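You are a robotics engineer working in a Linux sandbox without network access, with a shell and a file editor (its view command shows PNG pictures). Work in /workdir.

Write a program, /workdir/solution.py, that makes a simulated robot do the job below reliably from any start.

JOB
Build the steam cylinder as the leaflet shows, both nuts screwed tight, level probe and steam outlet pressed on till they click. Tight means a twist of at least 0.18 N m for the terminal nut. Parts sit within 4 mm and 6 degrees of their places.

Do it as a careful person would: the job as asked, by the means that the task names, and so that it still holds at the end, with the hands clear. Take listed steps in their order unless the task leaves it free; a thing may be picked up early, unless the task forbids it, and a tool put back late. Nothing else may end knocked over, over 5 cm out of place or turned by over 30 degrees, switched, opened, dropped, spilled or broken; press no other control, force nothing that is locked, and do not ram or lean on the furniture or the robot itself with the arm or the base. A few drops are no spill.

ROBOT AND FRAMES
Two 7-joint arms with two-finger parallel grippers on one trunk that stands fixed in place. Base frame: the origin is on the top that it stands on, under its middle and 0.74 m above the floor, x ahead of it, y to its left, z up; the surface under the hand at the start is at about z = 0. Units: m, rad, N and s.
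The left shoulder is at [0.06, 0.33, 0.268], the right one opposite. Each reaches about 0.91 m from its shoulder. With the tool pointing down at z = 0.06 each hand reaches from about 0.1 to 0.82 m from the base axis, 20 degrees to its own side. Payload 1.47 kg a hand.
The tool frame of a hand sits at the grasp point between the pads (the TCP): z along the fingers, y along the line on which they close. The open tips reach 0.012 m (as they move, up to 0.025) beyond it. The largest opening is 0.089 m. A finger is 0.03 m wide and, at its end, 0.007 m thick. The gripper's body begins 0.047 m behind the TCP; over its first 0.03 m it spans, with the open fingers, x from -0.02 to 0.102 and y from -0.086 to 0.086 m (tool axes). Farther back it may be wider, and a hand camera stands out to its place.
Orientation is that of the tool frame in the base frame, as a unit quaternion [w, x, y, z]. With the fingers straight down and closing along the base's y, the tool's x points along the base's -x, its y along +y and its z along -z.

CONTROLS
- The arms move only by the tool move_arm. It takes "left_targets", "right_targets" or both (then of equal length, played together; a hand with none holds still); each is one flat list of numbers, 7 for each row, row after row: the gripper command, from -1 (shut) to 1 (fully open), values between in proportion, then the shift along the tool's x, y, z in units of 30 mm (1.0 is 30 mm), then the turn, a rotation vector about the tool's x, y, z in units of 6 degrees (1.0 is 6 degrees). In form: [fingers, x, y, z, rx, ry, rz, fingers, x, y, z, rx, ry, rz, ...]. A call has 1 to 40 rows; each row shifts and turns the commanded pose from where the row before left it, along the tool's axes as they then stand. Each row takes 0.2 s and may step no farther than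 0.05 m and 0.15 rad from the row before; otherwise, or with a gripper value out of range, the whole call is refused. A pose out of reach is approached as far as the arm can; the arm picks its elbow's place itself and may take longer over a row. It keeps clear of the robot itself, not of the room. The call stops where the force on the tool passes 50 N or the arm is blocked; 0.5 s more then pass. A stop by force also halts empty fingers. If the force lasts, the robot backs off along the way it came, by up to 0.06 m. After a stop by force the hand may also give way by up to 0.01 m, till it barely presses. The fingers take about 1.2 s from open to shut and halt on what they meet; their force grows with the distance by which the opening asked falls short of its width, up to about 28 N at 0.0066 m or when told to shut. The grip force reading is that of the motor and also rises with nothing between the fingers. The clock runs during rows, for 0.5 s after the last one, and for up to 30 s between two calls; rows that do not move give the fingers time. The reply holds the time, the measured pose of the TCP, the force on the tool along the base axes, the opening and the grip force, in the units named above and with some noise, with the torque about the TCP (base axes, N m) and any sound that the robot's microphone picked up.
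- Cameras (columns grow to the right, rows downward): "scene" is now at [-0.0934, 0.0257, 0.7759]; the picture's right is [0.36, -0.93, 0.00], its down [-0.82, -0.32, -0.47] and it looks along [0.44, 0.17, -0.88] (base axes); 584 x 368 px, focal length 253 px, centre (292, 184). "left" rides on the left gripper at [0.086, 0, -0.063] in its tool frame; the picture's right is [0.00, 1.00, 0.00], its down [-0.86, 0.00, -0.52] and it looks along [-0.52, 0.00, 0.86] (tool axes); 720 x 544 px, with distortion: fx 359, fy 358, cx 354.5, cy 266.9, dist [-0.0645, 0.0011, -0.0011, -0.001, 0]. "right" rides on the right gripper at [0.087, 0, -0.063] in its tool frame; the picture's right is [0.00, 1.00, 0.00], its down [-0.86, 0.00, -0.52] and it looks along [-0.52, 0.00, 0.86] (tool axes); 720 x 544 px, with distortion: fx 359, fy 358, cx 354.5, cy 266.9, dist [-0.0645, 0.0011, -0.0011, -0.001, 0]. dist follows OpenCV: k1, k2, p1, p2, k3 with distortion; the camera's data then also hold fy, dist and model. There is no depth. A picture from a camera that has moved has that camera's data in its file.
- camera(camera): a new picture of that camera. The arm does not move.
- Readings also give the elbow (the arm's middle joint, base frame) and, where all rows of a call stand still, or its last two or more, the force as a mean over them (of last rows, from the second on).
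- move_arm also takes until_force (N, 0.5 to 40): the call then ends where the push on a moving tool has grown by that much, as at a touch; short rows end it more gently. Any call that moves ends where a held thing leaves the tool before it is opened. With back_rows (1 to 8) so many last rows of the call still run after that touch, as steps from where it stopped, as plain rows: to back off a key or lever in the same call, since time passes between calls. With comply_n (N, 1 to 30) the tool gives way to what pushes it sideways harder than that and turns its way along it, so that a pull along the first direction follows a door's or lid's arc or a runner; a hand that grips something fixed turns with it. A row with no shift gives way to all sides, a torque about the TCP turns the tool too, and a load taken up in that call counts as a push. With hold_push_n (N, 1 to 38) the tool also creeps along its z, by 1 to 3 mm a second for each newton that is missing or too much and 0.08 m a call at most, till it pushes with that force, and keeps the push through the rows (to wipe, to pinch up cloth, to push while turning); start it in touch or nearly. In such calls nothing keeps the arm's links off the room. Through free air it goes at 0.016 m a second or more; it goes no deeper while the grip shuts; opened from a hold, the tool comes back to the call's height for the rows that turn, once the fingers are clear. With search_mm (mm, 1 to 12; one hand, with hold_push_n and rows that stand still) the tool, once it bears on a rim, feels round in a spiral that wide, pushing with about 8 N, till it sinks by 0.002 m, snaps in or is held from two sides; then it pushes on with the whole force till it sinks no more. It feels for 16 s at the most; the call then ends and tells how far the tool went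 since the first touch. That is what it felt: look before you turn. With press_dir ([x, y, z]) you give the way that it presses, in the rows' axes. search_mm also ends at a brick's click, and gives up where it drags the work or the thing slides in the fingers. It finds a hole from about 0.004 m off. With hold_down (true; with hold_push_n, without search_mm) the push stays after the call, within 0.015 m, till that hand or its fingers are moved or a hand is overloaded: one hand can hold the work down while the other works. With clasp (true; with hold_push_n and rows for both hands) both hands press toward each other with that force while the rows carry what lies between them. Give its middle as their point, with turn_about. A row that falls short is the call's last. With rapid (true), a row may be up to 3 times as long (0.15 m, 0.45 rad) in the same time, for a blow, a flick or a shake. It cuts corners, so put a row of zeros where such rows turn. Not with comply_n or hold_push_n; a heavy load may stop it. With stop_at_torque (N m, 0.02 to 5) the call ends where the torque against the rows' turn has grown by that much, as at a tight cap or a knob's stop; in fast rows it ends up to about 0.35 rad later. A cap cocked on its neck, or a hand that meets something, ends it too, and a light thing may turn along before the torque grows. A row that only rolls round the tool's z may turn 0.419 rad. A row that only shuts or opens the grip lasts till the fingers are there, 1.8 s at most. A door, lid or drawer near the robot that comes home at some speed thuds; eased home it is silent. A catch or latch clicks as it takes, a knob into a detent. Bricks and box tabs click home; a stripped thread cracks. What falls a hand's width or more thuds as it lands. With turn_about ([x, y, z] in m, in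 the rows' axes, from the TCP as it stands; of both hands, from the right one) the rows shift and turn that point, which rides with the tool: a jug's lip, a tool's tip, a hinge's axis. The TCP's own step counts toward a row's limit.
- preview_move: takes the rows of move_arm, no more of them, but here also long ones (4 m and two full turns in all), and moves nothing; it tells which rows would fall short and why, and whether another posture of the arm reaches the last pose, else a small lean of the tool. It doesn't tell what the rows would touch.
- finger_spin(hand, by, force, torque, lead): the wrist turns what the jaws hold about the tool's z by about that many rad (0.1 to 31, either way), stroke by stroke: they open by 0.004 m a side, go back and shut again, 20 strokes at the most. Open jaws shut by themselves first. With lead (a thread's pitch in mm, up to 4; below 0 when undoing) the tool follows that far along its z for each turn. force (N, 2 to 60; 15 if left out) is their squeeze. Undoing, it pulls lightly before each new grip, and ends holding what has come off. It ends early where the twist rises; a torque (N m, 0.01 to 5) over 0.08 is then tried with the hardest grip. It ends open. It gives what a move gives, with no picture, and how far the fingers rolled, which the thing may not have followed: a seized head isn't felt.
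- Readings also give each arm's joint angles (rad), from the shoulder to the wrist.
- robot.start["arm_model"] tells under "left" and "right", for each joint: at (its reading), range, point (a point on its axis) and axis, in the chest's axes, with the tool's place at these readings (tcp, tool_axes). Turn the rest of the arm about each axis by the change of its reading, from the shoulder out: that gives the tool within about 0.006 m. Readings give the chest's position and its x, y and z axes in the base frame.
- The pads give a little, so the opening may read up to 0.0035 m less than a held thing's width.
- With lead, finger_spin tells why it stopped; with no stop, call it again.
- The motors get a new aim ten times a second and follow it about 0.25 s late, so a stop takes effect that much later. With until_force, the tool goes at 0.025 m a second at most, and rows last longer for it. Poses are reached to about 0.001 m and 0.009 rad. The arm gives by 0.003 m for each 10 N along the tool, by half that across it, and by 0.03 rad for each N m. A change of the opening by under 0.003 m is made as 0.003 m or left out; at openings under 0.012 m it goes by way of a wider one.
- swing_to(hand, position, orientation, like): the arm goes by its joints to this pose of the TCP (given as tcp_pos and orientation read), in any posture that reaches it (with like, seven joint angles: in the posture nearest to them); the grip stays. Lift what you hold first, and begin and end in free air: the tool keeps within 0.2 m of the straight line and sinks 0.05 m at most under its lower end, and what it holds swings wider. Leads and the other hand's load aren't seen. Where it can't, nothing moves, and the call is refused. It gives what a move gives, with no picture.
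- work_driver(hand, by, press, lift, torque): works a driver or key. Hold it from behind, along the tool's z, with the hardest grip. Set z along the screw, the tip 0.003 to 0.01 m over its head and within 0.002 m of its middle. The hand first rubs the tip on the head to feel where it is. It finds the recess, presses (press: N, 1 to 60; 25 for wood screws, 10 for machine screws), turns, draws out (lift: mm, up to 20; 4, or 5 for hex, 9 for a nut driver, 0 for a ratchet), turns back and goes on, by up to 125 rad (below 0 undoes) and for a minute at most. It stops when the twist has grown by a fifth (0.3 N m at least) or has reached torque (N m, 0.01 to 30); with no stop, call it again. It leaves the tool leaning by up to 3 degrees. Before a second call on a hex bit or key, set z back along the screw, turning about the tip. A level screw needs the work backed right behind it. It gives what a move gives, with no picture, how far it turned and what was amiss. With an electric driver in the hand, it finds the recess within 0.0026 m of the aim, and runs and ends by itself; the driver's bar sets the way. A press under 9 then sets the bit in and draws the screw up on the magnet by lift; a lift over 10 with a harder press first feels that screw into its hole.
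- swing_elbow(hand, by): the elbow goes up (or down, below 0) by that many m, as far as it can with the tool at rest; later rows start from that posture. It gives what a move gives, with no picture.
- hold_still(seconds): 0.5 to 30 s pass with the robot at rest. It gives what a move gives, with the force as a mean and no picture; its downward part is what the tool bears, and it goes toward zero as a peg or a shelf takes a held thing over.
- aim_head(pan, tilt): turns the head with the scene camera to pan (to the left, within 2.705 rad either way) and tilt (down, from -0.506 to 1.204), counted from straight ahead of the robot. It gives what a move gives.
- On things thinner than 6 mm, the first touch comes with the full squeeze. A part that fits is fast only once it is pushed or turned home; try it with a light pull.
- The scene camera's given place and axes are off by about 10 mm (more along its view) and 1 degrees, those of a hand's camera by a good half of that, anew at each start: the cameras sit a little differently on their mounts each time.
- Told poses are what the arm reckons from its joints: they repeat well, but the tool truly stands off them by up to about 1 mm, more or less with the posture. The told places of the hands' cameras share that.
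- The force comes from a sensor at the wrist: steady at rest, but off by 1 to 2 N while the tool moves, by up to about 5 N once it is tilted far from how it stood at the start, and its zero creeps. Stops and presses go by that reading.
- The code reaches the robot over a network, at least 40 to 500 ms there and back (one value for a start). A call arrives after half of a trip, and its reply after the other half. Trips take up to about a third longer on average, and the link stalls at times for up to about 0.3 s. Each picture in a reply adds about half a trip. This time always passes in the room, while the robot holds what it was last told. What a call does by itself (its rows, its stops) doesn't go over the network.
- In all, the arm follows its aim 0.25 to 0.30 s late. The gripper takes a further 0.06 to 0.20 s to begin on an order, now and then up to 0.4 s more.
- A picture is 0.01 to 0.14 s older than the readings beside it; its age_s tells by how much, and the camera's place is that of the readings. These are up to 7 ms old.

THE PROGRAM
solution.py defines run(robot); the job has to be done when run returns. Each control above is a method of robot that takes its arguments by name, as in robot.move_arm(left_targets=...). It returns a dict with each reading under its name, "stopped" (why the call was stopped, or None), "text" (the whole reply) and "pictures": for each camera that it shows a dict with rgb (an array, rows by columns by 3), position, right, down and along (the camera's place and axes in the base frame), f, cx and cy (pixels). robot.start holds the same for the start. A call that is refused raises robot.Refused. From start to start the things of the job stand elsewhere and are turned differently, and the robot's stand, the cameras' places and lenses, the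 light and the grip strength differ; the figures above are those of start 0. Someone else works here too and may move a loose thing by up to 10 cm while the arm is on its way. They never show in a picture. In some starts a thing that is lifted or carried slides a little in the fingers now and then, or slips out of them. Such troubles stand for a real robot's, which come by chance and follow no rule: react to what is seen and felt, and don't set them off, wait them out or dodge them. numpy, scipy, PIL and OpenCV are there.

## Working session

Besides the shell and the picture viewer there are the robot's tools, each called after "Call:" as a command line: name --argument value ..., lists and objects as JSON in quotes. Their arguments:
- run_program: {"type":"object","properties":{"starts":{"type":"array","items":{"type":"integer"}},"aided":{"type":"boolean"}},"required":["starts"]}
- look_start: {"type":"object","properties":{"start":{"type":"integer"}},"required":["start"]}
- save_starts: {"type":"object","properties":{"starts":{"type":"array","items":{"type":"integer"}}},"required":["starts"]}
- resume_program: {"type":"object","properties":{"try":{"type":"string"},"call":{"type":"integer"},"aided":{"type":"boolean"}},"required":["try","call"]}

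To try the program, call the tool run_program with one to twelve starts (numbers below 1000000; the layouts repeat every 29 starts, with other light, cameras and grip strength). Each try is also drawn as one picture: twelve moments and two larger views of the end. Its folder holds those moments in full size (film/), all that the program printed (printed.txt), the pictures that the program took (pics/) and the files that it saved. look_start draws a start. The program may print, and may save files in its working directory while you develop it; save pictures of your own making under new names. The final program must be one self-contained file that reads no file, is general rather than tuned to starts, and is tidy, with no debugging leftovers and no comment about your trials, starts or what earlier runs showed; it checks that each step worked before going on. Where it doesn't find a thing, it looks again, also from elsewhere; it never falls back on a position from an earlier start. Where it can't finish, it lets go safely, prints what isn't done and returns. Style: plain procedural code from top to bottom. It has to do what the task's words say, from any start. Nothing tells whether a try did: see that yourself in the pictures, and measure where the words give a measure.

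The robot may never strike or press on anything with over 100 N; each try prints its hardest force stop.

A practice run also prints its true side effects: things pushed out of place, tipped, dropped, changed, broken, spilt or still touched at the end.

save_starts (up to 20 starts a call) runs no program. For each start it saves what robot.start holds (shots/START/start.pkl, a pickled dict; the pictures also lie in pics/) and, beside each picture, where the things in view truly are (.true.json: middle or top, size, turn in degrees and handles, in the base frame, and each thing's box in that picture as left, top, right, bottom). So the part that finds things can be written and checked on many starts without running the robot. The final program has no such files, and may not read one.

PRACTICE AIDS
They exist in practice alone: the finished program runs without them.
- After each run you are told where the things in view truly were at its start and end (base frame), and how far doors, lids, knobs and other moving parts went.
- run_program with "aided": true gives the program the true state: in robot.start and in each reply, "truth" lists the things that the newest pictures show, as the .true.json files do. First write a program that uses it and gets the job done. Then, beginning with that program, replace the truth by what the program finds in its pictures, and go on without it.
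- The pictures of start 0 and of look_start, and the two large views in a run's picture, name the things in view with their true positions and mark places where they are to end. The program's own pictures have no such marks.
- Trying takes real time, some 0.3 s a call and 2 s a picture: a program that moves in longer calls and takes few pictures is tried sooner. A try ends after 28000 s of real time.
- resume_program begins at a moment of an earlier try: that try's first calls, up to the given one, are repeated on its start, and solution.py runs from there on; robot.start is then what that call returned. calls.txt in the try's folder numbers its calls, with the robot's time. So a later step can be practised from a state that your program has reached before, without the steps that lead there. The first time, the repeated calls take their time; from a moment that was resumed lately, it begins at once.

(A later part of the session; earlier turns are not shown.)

```bash
cd /workdir && ls && wc -l src/*.py
```

```text
__pycache__
a.txt
a0.txt
allmock.sh
b.txt
b0.txt
build.py
cal.pkl
calL0.npy
cov.py
dev.py
dev2.py
devinj.py
devk.py
e1.py
e2.py
e3.py
e4.py
e5.py
e6.py
e7.py
e8.py
e9.py
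ed.py
final.py
fits_false.pkl
fits_true.pkl
gs.py
hang_031.230.pkl
hang_032.33.pkl
hang_032.39.pkl
hang_032.44.pkl
loader.py
loader_inj.py
m1.pkl
m1.py
m2.pkl
m2.py
mc.py
meas.py
mock.py
mont.py
o.png
odd.pkl
off.py
pics
reg.pkl
reg.py
runs
shots
solution.py
src
src_021
src_023
src_026
src_027
src_028
src_029
src_031
src_033
src_037
st.pkl
st.txt
st30.pkl
st33.pkl
st36.pkl
st39.pkl
st40.pkl
st44.pkl
st45.pkl
st54.pkl
start0
t1.py
t10.py
t11.py
t12.py
t13.py
t14.py
t2.py
t20.py
t21.out
t21.py
t22.py
t23.py
t24.py
t25.py
t26.py
t27.py
t28.py
t29.py
t3.py
t30.py
t31.py
t32.py
t33.py
t34.py
t35.py
t36.py
t37.py
t38.py
t39.py
t4.py
t40.py
t41.py
t42.py
t43.py
t44.py
t45.py
t46.py
t47.py
t48.pkl
t48.py
t49.py
t5.py
t50.py
t51.py
t52.py
t53.py
t54.py
t55.py
t56.py
t57.py
t58.py
t59.py
t6.py
t60.py
t61.py
t62.py
t63.py
t64.py
t65.py
t66.py
t67.py
t68.py
t69.py
t7.py
t70.py
t71.py
t72.py
t73.py
t74.py
t8.py
t8h.py
t9.py
t_ik.py
tab.py
v
   97 src/a_head.py
  154 src/b_motion.py
  107 src/c_solids.py
   88 src/d_kit.py
  158 src/e_vision.py
  285 src/f_find.py
  280 src/g_plan.py
  247 src/h_move.py
  131 src/i_handle.py
  226 src/j_build.py
 1773 total
```

```bash
cd /workdir && cat src/a_head.py src/b_motion.py src/c_solids.py src/d_kit.py
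```

```text
"""Builds the steam cylinder from its kit, in the order of the leaflet.

Lengths are in metres and poses are 4 x 4 matrices in the base frame. Every part is
described by a few tubes and boxes; these serve both to measure its pose from the
edges in the hand cameras' pictures and to keep the grippers clear of it.
"""
from contextlib import suppress
from functools import lru_cache
from itertools import accumulate, islice, product, takewhile

import cv2
import numpy as np
from scipy.ndimage import map_coordinates
from scipy.spatial import KDTree
from scipy.spatial.transform import Rotation

HANDS = ("left", "right")
UP = np.array([0.0, 0.0, 1.0])
FULL_OPENING = 0.0889

ROBOT = {}    # the robot, its arm model and its newest readings
AIM = {}      # commanded pose of each hand
OPENING = {}  # commanded opening of each hand
CLICKS = []   # when the microphone heard something snap home


class Trouble(Exception):
    """A step did not go as planned."""


# ---------------------------------------------------------------- poses

def shift(x=0.0, y=0.0, z=0.0):
    pose = np.eye(4)
    pose[:3, 3] = x, y, z
    return pose


def turn(vector):
    pose = np.eye(4)
    pose[:3, :3] = cv2.Rodrigues(np.array(vector, float))[0]
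    return pose


def nudge(values):
    """The pose for three shifts and three turns, or a pose for each row of such values."""
    values = np.array(values, float)
    pose = np.tile(np.eye(4), values.shape[:-1] + (1, 1))
    pose[..., :3, :3], pose[..., :3, 3] = Rotation.from_rotvec(values[..., 3:6]).as_matrix(), values[..., :3]
    return pose


def about_z(degrees):
    return turn([0, 0, np.radians(degrees)])


def about_y(degrees):
    return turn([0, np.radians(degrees), 0])


def turn_vector(matrix):
    return cv2.Rodrigues(matrix[:3, :3])[0].ravel()


def inverse(pose):
    return np.linalg.inv(pose)


def apply(pose, points):
    return (pose[:3, :3] @ np.transpose(points)).T + pose[:3, 3]


def unit(vectors):
    return vectors / np.maximum(np.linalg.norm(vectors, axis=-1, keepdims=True), 1e-12)


def heading(vector):
    return np.degrees(np.arctan2(vector[1], vector[0]))


def tilt(pose):
    return np.degrees(np.arccos(np.clip(pose[2, 2], -1, 1)))


def wrapped(degrees, period=360):
    return (degrees + period / 2) % period - period / 2


def is_near(pose, other, distance, degrees):
    return (np.linalg.norm(pose[:3, 3] - other[:3, 3]) < distance
            and np.linalg.norm(turn_vector(inverse(pose) @ other)) < np.radians(degrees))


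def hand_pose(point, yaw, lean=0.0):
    """Fingers down at point, the camera looking towards yaw; lean swings the fingers that way."""
    return shift(*point) @ about_z(yaw) @ about_y(180 - lean)


# ---------------------------------------------------------------- arms

def call(control, **arguments):
    reply = getattr(ROBOT["robot"], control)(**arguments)
    ROBOT["now"].update(reply)
    if any(line.startswith("heard") and "snap" in line for line in reply["text"].splitlines()):
        CLICKS.append(reply["time_s"])
    return reply


def other_hand(hand):
    return HANDS[1 - HANDS.index(hand)]


def reading(hand, name):
    return ROBOT["now"][hand + "_" + name]


def tool_pose(hand):
    w, x, y, z = reading(hand, "orientation")
    pose = shift(*reading(hand, "tcp_pos"))
    pose[:3, :3] = Rotation.from_quat([x, y, z, w]).as_matrix()
    return pose


def arm_model(told):
    """The arm in the base frame, with each joint as a twist matrix."""
    model = {key: np.array(value, float) for key, value in told.items()}
    model["point"] += ROBOT["now"]["chest position"]
    model["tool"] = shift(*(model["tcp"] + ROBOT["now"]["chest position"]))
    model["tool"][:3, :3] = model["tool_axes"].T
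    model["twists"] = np.zeros((7, 4, 4))
    model["twists"][:, :3, :3] = np.cross(np.eye(3), model["axis"][:, None])
    model["twists"][:, :3, 3] = np.cross(model["point"], model["axis"])
    return model


def arm_chain(model, joints):
    """For each link the pose that takes it from where the model has it to where these angles put it."""
    change, twists = (joints - model["at"])[:, None, None], model["twists"]
    steps = np.eye(4) + np.sin(change) * twists + (1 - np.cos(change)) * twists @ twists
    return np.array(list(accumulate(steps, np.matmul)))


def solve_arm(model, goal, elbow):
    """Joint angles that put the tool at goal with the third joint at elbow, or None."""
    outward = apply(goal, [0, 0, -0.2]) - model["point"][0]
    joints = np.array([np.radians(heading(outward)) * model["axis"][0, 2], 0.2, elbow, 1.6, 0, 1.3, 0])
    moving = [0, 1, 3, 4, 5, 6]
    for count in range(20):
        links = arm_chain(model, joints)
        tool, twists = links[6] @ model["tool"], links @ model["twists"] @ inverse(links)
        axes = twists[:, [2, 0, 1], [1, 2, 0]]
        error = np.concatenate([goal[:3, 3] - tool[:3, 3], 0.3 * turn_vector(goal @ inverse(tool))])
        if count == 0:
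            joints[6] = error[3:] @ axes[6] / 0.3
        elif np.linalg.norm(error) < 3e-4:
            return wrapped(joints, 2 * np.pi)
        else:
            jacobian = np.hstack([(twists @ tool[:, 3])[:, :3], 0.3 * axes])[moving]
            step = np.linalg.solve(jacobian @ jacobian.T + 2e-5 * np.eye(6), jacobian @ error)
            joints[moving] += step * min(1, 0.5 / max(abs(step).max(), 1e-9))
    return None


def posture(hand, goal):
    """Joint angles that reach goal with the elbow up and well inside the limits, or None."""
    model = ROBOT["arms"][hand]
    for elbow in (0, 0.5, -0.5):
        joints = solve_arm(model, goal, elbow)
        if joints is None or joints[3] < 0.55:
            return None
        if (joints > model["range"][:, 0] + 0.08).all() and (joints < model["range"][:, 1] - 0.08).all() and joints[5] > 0.2:
            return joints
    return None


def poses_between(start, goal, step):
    """Poses along the straight way, both ends included, at most step apart."""
    travel, spin = goal[:3, 3] - start[:3, 3], turn_vector(inverse(start) @ goal)
    count = int(np.clip(np.ceil(max(np.linalg.norm(travel) / step, np.linalg.norm(spin) / 0.13)), 1, 40))
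    return [shift(*(travel * share)) @ start @ turn(spin * share) for share in np.linspace(0, 1, count + 1)]


def rows_to(hand, goal, step):
    """The arguments for move_arm that take the hand straight to goal."""
    poses, rows = poses_between(AIM[hand], goal, step), []
    for before, after in zip(poses, poses[1:]):
        change = inverse(before) @ after
        rows += [np.clip(2 * OPENING[hand] / FULL_OPENING - 1, -1, 1), *change[:3, 3] / 0.03, *turn_vector(change) / np.radians(6)]
    return {hand + "_targets": [float(value) for value in rows]}


def reachable(hand, goal):
    return "every row is in reach" in ROBOT["robot"].preview_move(**rows_to(hand, goal, 0.04))["text"]


def move(hand, goal, step=0.03, **options):
    """Moves in a straight line. With options, a stop is left for the caller to judge."""
    start = AIM[hand]
    reply = call("move_arm", **rows_to(hand, goal, step), **options)
    reached = tool_pose(hand)
    short = "out of reach" in reply["text"]
    if reply["stopped"] and "until_force" in options and not short:
        way = unit(goal[:3, 3] - start[:3, 3])
        AIM[hand] = shift(*(way * (way @ (reached[:3, 3] - goal[:3, 3])))) @ goal
    elif reply["stopped"] or short or "hold_push_n" in options:
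        AIM[hand] = reached
    else:
        AIM[hand] = goal
    if short or (reply["stopped"] and not options):
        raise Trouble("the %s hand was stopped: %s" % (hand, reply["stopped"] or "out of reach"))
    return reply


def settle(hand, goal, tip=(0, 0, 0)):
    """Trims away what the joints' friction leaves between the tool's point tip and its place at goal."""
    for _ in range(3):
        error = apply(goal, tip) - apply(tool_pose(hand), tip)
        if np.linalg.norm(error[:2]) < 0.0003:
            break
        move(hand, shift(*(0.7 * error[:2])) @ AIM[hand])


def jaws(hand, opening):
    OPENING[hand] = opening
    move(hand, AIM[hand])
    return reading(hand, "gripper_width")


def swing(hand, goal):
    """Goes by the joints to goal, through free air. False if the arm cannot take that pose."""
    joints = posture(hand, goal)
    if joints is None:
        return False
    x, y, z, w = Rotation.from_matrix(goal[:3, :3]).as_quat().tolist()
    try:
        reply = call("swing_to", hand=hand, position=goal[:3, 3].tolist(), orientation=[w, x, y, z],
                     like=joints.tolist())
    except ROBOT["robot"].Refused:
        return False
    AIM[hand] = tool_pose(hand) if reply["stopped"] else goal
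    if reply["stopped"]:
        raise Trouble("the %s hand was stopped: %s" % (hand, reply["stopped"]))
    return True


def connect(robot):
    ROBOT.update(robot=robot, now=dict(robot.start), arms={})
    for hand in HANDS:
        ROBOT["arms"][hand] = arm_model(robot.start["arm_model"][hand])
        AIM[hand] = tool_pose(hand)
        OPENING[hand] = reading(hand, "gripper_width")

# ---------------------------------------------------------------- solids

def tube(radius, bottom, top, hole=0, x=0, y=0, edges=True, name=None):
    """An upright tube, given in mm. Without edges it only hides and blocks."""
    return {"round": True, "edges": edges, "name": name, "centre": np.array([x, y, (bottom + top) / 2]) / 1000,
            "size": np.array([radius, radius, (top - bottom) / 2]) / 1000, "hole": hole / 1000}


def box(x0, x1, y0, y1, z0, z1, edges=True, name=None):
    """A box, given in mm."""
    low, high = np.array([x0, y0, z0]) / 1000, np.array([x1, y1, z1]) / 1000
    return {"round": False, "edges": edges, "name": name, "centre": (low + high) / 2, "size": abs(high - low) / 2}


def placed(solid, pose):
    """The solid moved to a pose that is upright and turned by a multiple of a right angle."""
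    return dict(solid, centre=apply(pose, solid["centre"]), size=abs(pose[:3, :3]).round() @ solid["size"])


def top_of(solid):
    return solid["centre"][2] + solid["size"][2]


def distance_to(solid, points):
    """Distance of points from a solid; below zero inside it."""
    local = points - solid["centre"]
    if solid["round"]:
        radial = np.hypot(local[:, 0], local[:, 1])
        side = radial - solid["size"][0]
        if solid["hole"]:
            side = np.maximum(side, solid["hole"] - radial)
        beyond = np.array([side, abs(local[:, 2]) - solid["size"][2]]).T
    else:
        beyond = abs(local) - solid["size"]
    return np.linalg.norm(np.maximum(beyond, 0), axis=1) + np.minimum(beyond.max(axis=1), 0)


def hidden_by(solid, points, eye):
    """Which of the points the solid hides from the eye."""
    local, ray = points - solid["centre"], eye - points + 1e-9
    size = solid["size"] - 0.00015
    near, far = (-size - local) / ray, (size - local) / ray
    first, last = np.maximum(np.minimum(near, far).max(axis=1), 0), np.minimum(np.maximum(near, far).min(axis=1), 1)
    if not solid["round"] or not (first < last).any():
        return first < last
    square = (ray[:, :2] ** 2).sum(axis=1)
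    middle = -(local[:, :2] * ray[:, :2]).sum(axis=1) / square
    miss = (local[:, :2] ** 2).sum(axis=1) / square - middle ** 2
    outer = np.sqrt(np.maximum(size[0] ** 2 / square - miss, 0))
    inner = np.sqrt(np.maximum((solid["hole"] + 0.00015) ** 2 / square - miss, 0)) * (solid["hole"] > 0)
    first, last = np.maximum(first, middle - outer), np.minimum(last, middle + outer)
    return (first < last) & ((first < middle - inner) | (last > middle + inner))


def edges_of(solid, spacing, eye=None):
    """Points along a solid's edges and their directions, with a tube's outline as seen from eye."""
    size, curves = solid["size"], []

    def line(middle, axis):
        count = int(np.clip(2 * size[axis] / spacing, 1, 60))
        direction = np.tile(np.eye(3)[axis], (count, 1))
        curves.append((middle + direction * size[axis] * ((2 * np.arange(count) + 1) / count - 1)[:, None], direction))

    if solid["round"]:
        for radius in filter(None, (size[0], solid["hole"])):
            angle = np.linspace(0, 2 * np.pi, int(np.clip(6.3 * radius / spacing, 8, 100)), endpoint=False)
            spoke = np.c_[np.cos(angle), np.sin(angle), 0 * angle]
            along = np.c_[-spoke[:, 1], spoke[:, 0], 0 * angle]
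            curves += [(radius * spoke + side * size[2] * UP, along) for side in (-1, 1)]
        if eye is None:
            angles = np.linspace(0, 2 * np.pi, int(np.clip(6.3 * size[0] / spacing, 4, 40)), endpoint=False)
        else:
            towards = eye - solid["centre"]
            spread = np.arccos(min(1, size[0] / max(np.hypot(*towards[:2]), 1e-9)))
            angles = np.radians(heading(towards)) + np.array([-spread, spread] if spread else [])
        for angle in angles:
            line(size[0] * np.array([np.cos(angle), np.sin(angle), 0]), 2)
    else:
        for axis in range(3):
            for signs in ((0, -1, -1), (0, -1, 1), (0, 1, -1), (0, 1, 1)):
                line(size * np.roll(signs, axis), axis)
    points, directions = map(np.vstack, zip(*curves))
    return points + solid["centre"], directions


def finger_reach(opening):
    """How far the fingertips stand beyond the TCP; they move on an arc."""
    return np.sqrt(0.055 ** 2 - (opening / 2 - 0.009) ** 2) - 0.03004


def fingers(opening, closing_to=None):
    """Both fingers in the tool's frame; with closing_to, the room that they sweep."""
    narrow = opening if closing_to is None else closing_to
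    inner, outer, tip = 500 * narrow, 500 * opening, 1000 * finger_reach(narrow)
    solids = []
    for side in (-1, 1):
        solids += [box(-15, 15, side * inner, side * (outer + 7), tip - 10, tip),
                   box(-15, 15, side * inner, side * (outer + 13), tip - 44, tip - 10),
                   box(-15, 15, side * (inner + 2), side * (outer + 26), tip - 56, tip - 44),
                   box(-15, 15, side * (inner + 2), side * (outer + 47), -92, tip - 56)]
    return solids


HAND_BODY = [box(-25, 25, -53, 53, -80, -44), box(-37, 37, -53, 53, -150, -80), box(-54, -30, -16, 16, -120, -78),
             box(66, 104, -16, 16, -98, -53), box(30, 66, -8, 8, -125, -78), tube(54, -178, -150), tube(42, -290, -178)]


# ---------------------------------------------------------------- the kit

BOARD_TOP, LID_TOP = 0.012, 0.148
ON_CYLINDER = 0.125  # a part with its middle above this lies on the cylinder

# Where the board's holders bear parts; these places are searched first.
HOLDERS = {"electrode": ((0.075, -0.162, 0.11), (0.075, -0.227, 0.11)),
           "washer": ((-0.035, -0.16, 0.024), (-0.035, -0.22, 0.024))}

# Solids in mm. The board and the shell count z from the table, each part from its own bottom.
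SOLIDS = {
    "board": [box(-170, 170, -420, 420, 0, 12), tube(11, 12, 48, x=-35, y=-290)]
    + [box(33, 117, y - 9.5, y + 9.5, 12, 50) for y in (-162, -227)]
    + [box(-164, -6, y - 5, y + 5, 12, 22) for y in (165, 215)]
    + [box(-146, -114, y - 4, y + 4, 12, 22) for y in (-30, 30)]
    + [tube(7, 12, 21, x=-35, y=y) for y in (-160, -220)]
    + [box(-80, 80, -80, 80, 12, 20, edges=False)],
    "shell": [tube(80.7, 133, 149, hole=76.1, name="rim"), tube(76.4, 131, 137.4, hole=68),
              tube(18.9, 24, 43.2, hole=15.7, name="socket"),
              box(-34.5, 34.5, 44.1, 56, 24, 53.5, name="slot"), box(-34.5, 34.5, -56, -44.1, 24, 53.5, name="slot"),
              tube(74, 12, 132, hole=67.5, edges=False), tube(68, 12, 24, edges=False)],
    "leaflet": [box(0, 1, -210, 210, 0, 297), box(1, 170, -210, 210, 0, 297, edges=False)],
    "strainer": [tube(15.1, 2.5, 85.5), tube(6.4, 85.5, 107, name="peg"), tube(13, 0, 2.5, edges=False)],
    "electrode": [tube(6.65, 78.5, 117.2, name="collar"), tube(2.85, 117.2, 159.4, name="stud"), box(-1.1, 1.1, -30, 30, 0, 86.4)],
    "bar": [box(-13, 13, -63, 63, 0, 10)] + [tube(9.4, 9.9, 10, y=y) for y in (-50, 0, 50)],
    "gasket": [tube(75.5, 0, 4.9, hole=68.8)],
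    "lid": [tube(75.6, 0, 5.6), tube(12, 5.6, 24, hole=8.8, name="boss"), tube(8.9, 5.6, 13.7, hole=4.8, x=-48, name="boss")]
    + [tube(10.8, 5.6, 19.6, hole=3.4, y=y) for y in (-50, 50)],
    "washer": [tube(12, 0, 4.7, hole=3.7)],
    "nut": [tube(12.8, 4, 14, hole=3.1), tube(7.4, 0, 4, hole=3.9)],
    "probe": [tube(8, 34.5, 55.8), tube(2.4, 0.3, 34.5)],
    "outlet": [tube(16.9, 15, 18.5, hole=8.5), tube(16.7, 0, 15, hole=13.2), tube(11.4, 18.5, 45.8, hole=8.5)],
}

SYMMETRY = {"bar": 180, "electrode": 180, "lid": 360}  # the other parts are round
FLAT = ("bar", "gasket")                               # their two faces are alike

# Colours against the shell's white, as ranges of log(red / green), log(blue / green) and log(green).
COLOURS = {
    "strainer": [((-2.0, -0.22), (-2.0, -0.15), (-3.0, 0.3))],
    "plate": [((-0.1, 0.1), (-0.08, 0.2), (-2.8, 0.0))],
    "bar": [((0.35, 0.75), (-2.0, -0.33), (-1.3, 0.1))],
    "gasket": [((0.55, 2.0), (-0.45, 0.1), (-2.2, -0.3))],
    "lid": [((-0.07, 0.07), (-0.07, 0.07), (-0.36, 0.6))],
    "washer": [((-0.1, 0.12), (-0.08, 0.2), (-2.8, -0.55))],
    "nut": [((0.05, 0.42), (-1.5, -0.5), (-2.0, 0.6)), ((-0.1, 0.42), (-1.5, -0.15), (0.1, 1.0))],
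    "probe": [((0.05, 0.42), (-5.0, -0.75), (-1.6, 0.5))],
    "outlet": [((-0.4, -0.04), (0.03, 0.4), (-3.0, -0.4))],
}

# Inner and outer radius of the patch of colour that a part makes from above.
PATCHES = {"strainer": (0, 0.018), "plate": (0, 0.035), "bar": (0, 0.05), "gasket": (0.066, 0.078), "lid": (0, 0.072),
           "washer": (0, 0.012), "nut": (0, 0.012), "probe": (0, 0.01), "outlet": (0, 0.018)}
SPANS = {"strainer": 0.03, "electrode": 0.065, "bar": 0.02}  # how far the part's middle can be from the patch's

# How a part can lie, as tilt and the step in which to try headings; then the tilts it takes across an edge.
RESTS = {
    "strainer": (((0, 360), (90, 6)), ()),
    "electrode": (((94, 5),), ()),
    "bar": (((0, 5),), ()),
    "gasket": (((0, 360),), ()),
    "lid": (((0, 6),), ()),
    "washer": (((0, 360), (90, 15)), ()),
    "nut": (((0, 360), (180, 360), (90, 20)), ((62, 20), (118, 20), (25, 30), (155, 30))),
    "probe": (((90, 10),), ((77, 10), (103, 10))),
    "outlet": (((101, 12), (0, 360), (180, 360)), ((77, 12), (125, 12))),
}


# The leaflet's order: each part with the place of its bottom in the cylinder's frame, in mm, and its turn.
STEPS = [("strainer", 0, 0, 24, 0), ("electrode", 0, 50, 24, 90), ("electrode", 0, -50, 24, 90), ("bar", 0, 0, 112, 0),
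         ("gasket", 0, 0, 137, 0), ("lid", 0, 0, 142, 0), ("washer", 0, 50, 162, 0), ("washer", 0, -50, 162, 0),
         ("nut", 0, 50, 167, 0), ("nut", 0, -50, 167, 0), ("probe", -48, 0, 122, 0), ("outlet", 0, 0, 150, 0)]

# How high above its place a part is let go.
LET_GO = {"gasket": 0.0115, "nut": 0.006, "probe": 0.023, "outlet": 0.001}

# How high above its first guide a part is held for a last look, where it can slide far in the fingers.
HOVER = {"electrode": 0.036}

# What a part has to find on its way down, from the top.
GUIDES = {"strainer": ("socket",), "electrode": ("slot",), "bar": ("stud", "collar", "peg"), "gasket": ("rim",),
          "lid": ("stud", "rim"), "washer": ("stud",), "nut": ("stud",), "probe": ("boss",), "outlet": ("boss",)}

PINS = ("stud", "collar", "peg")  # these may lean

NUT_WIDTH, PITCH, TIGHT_TORQUE = 0.0256, 0.001, 0.25
```

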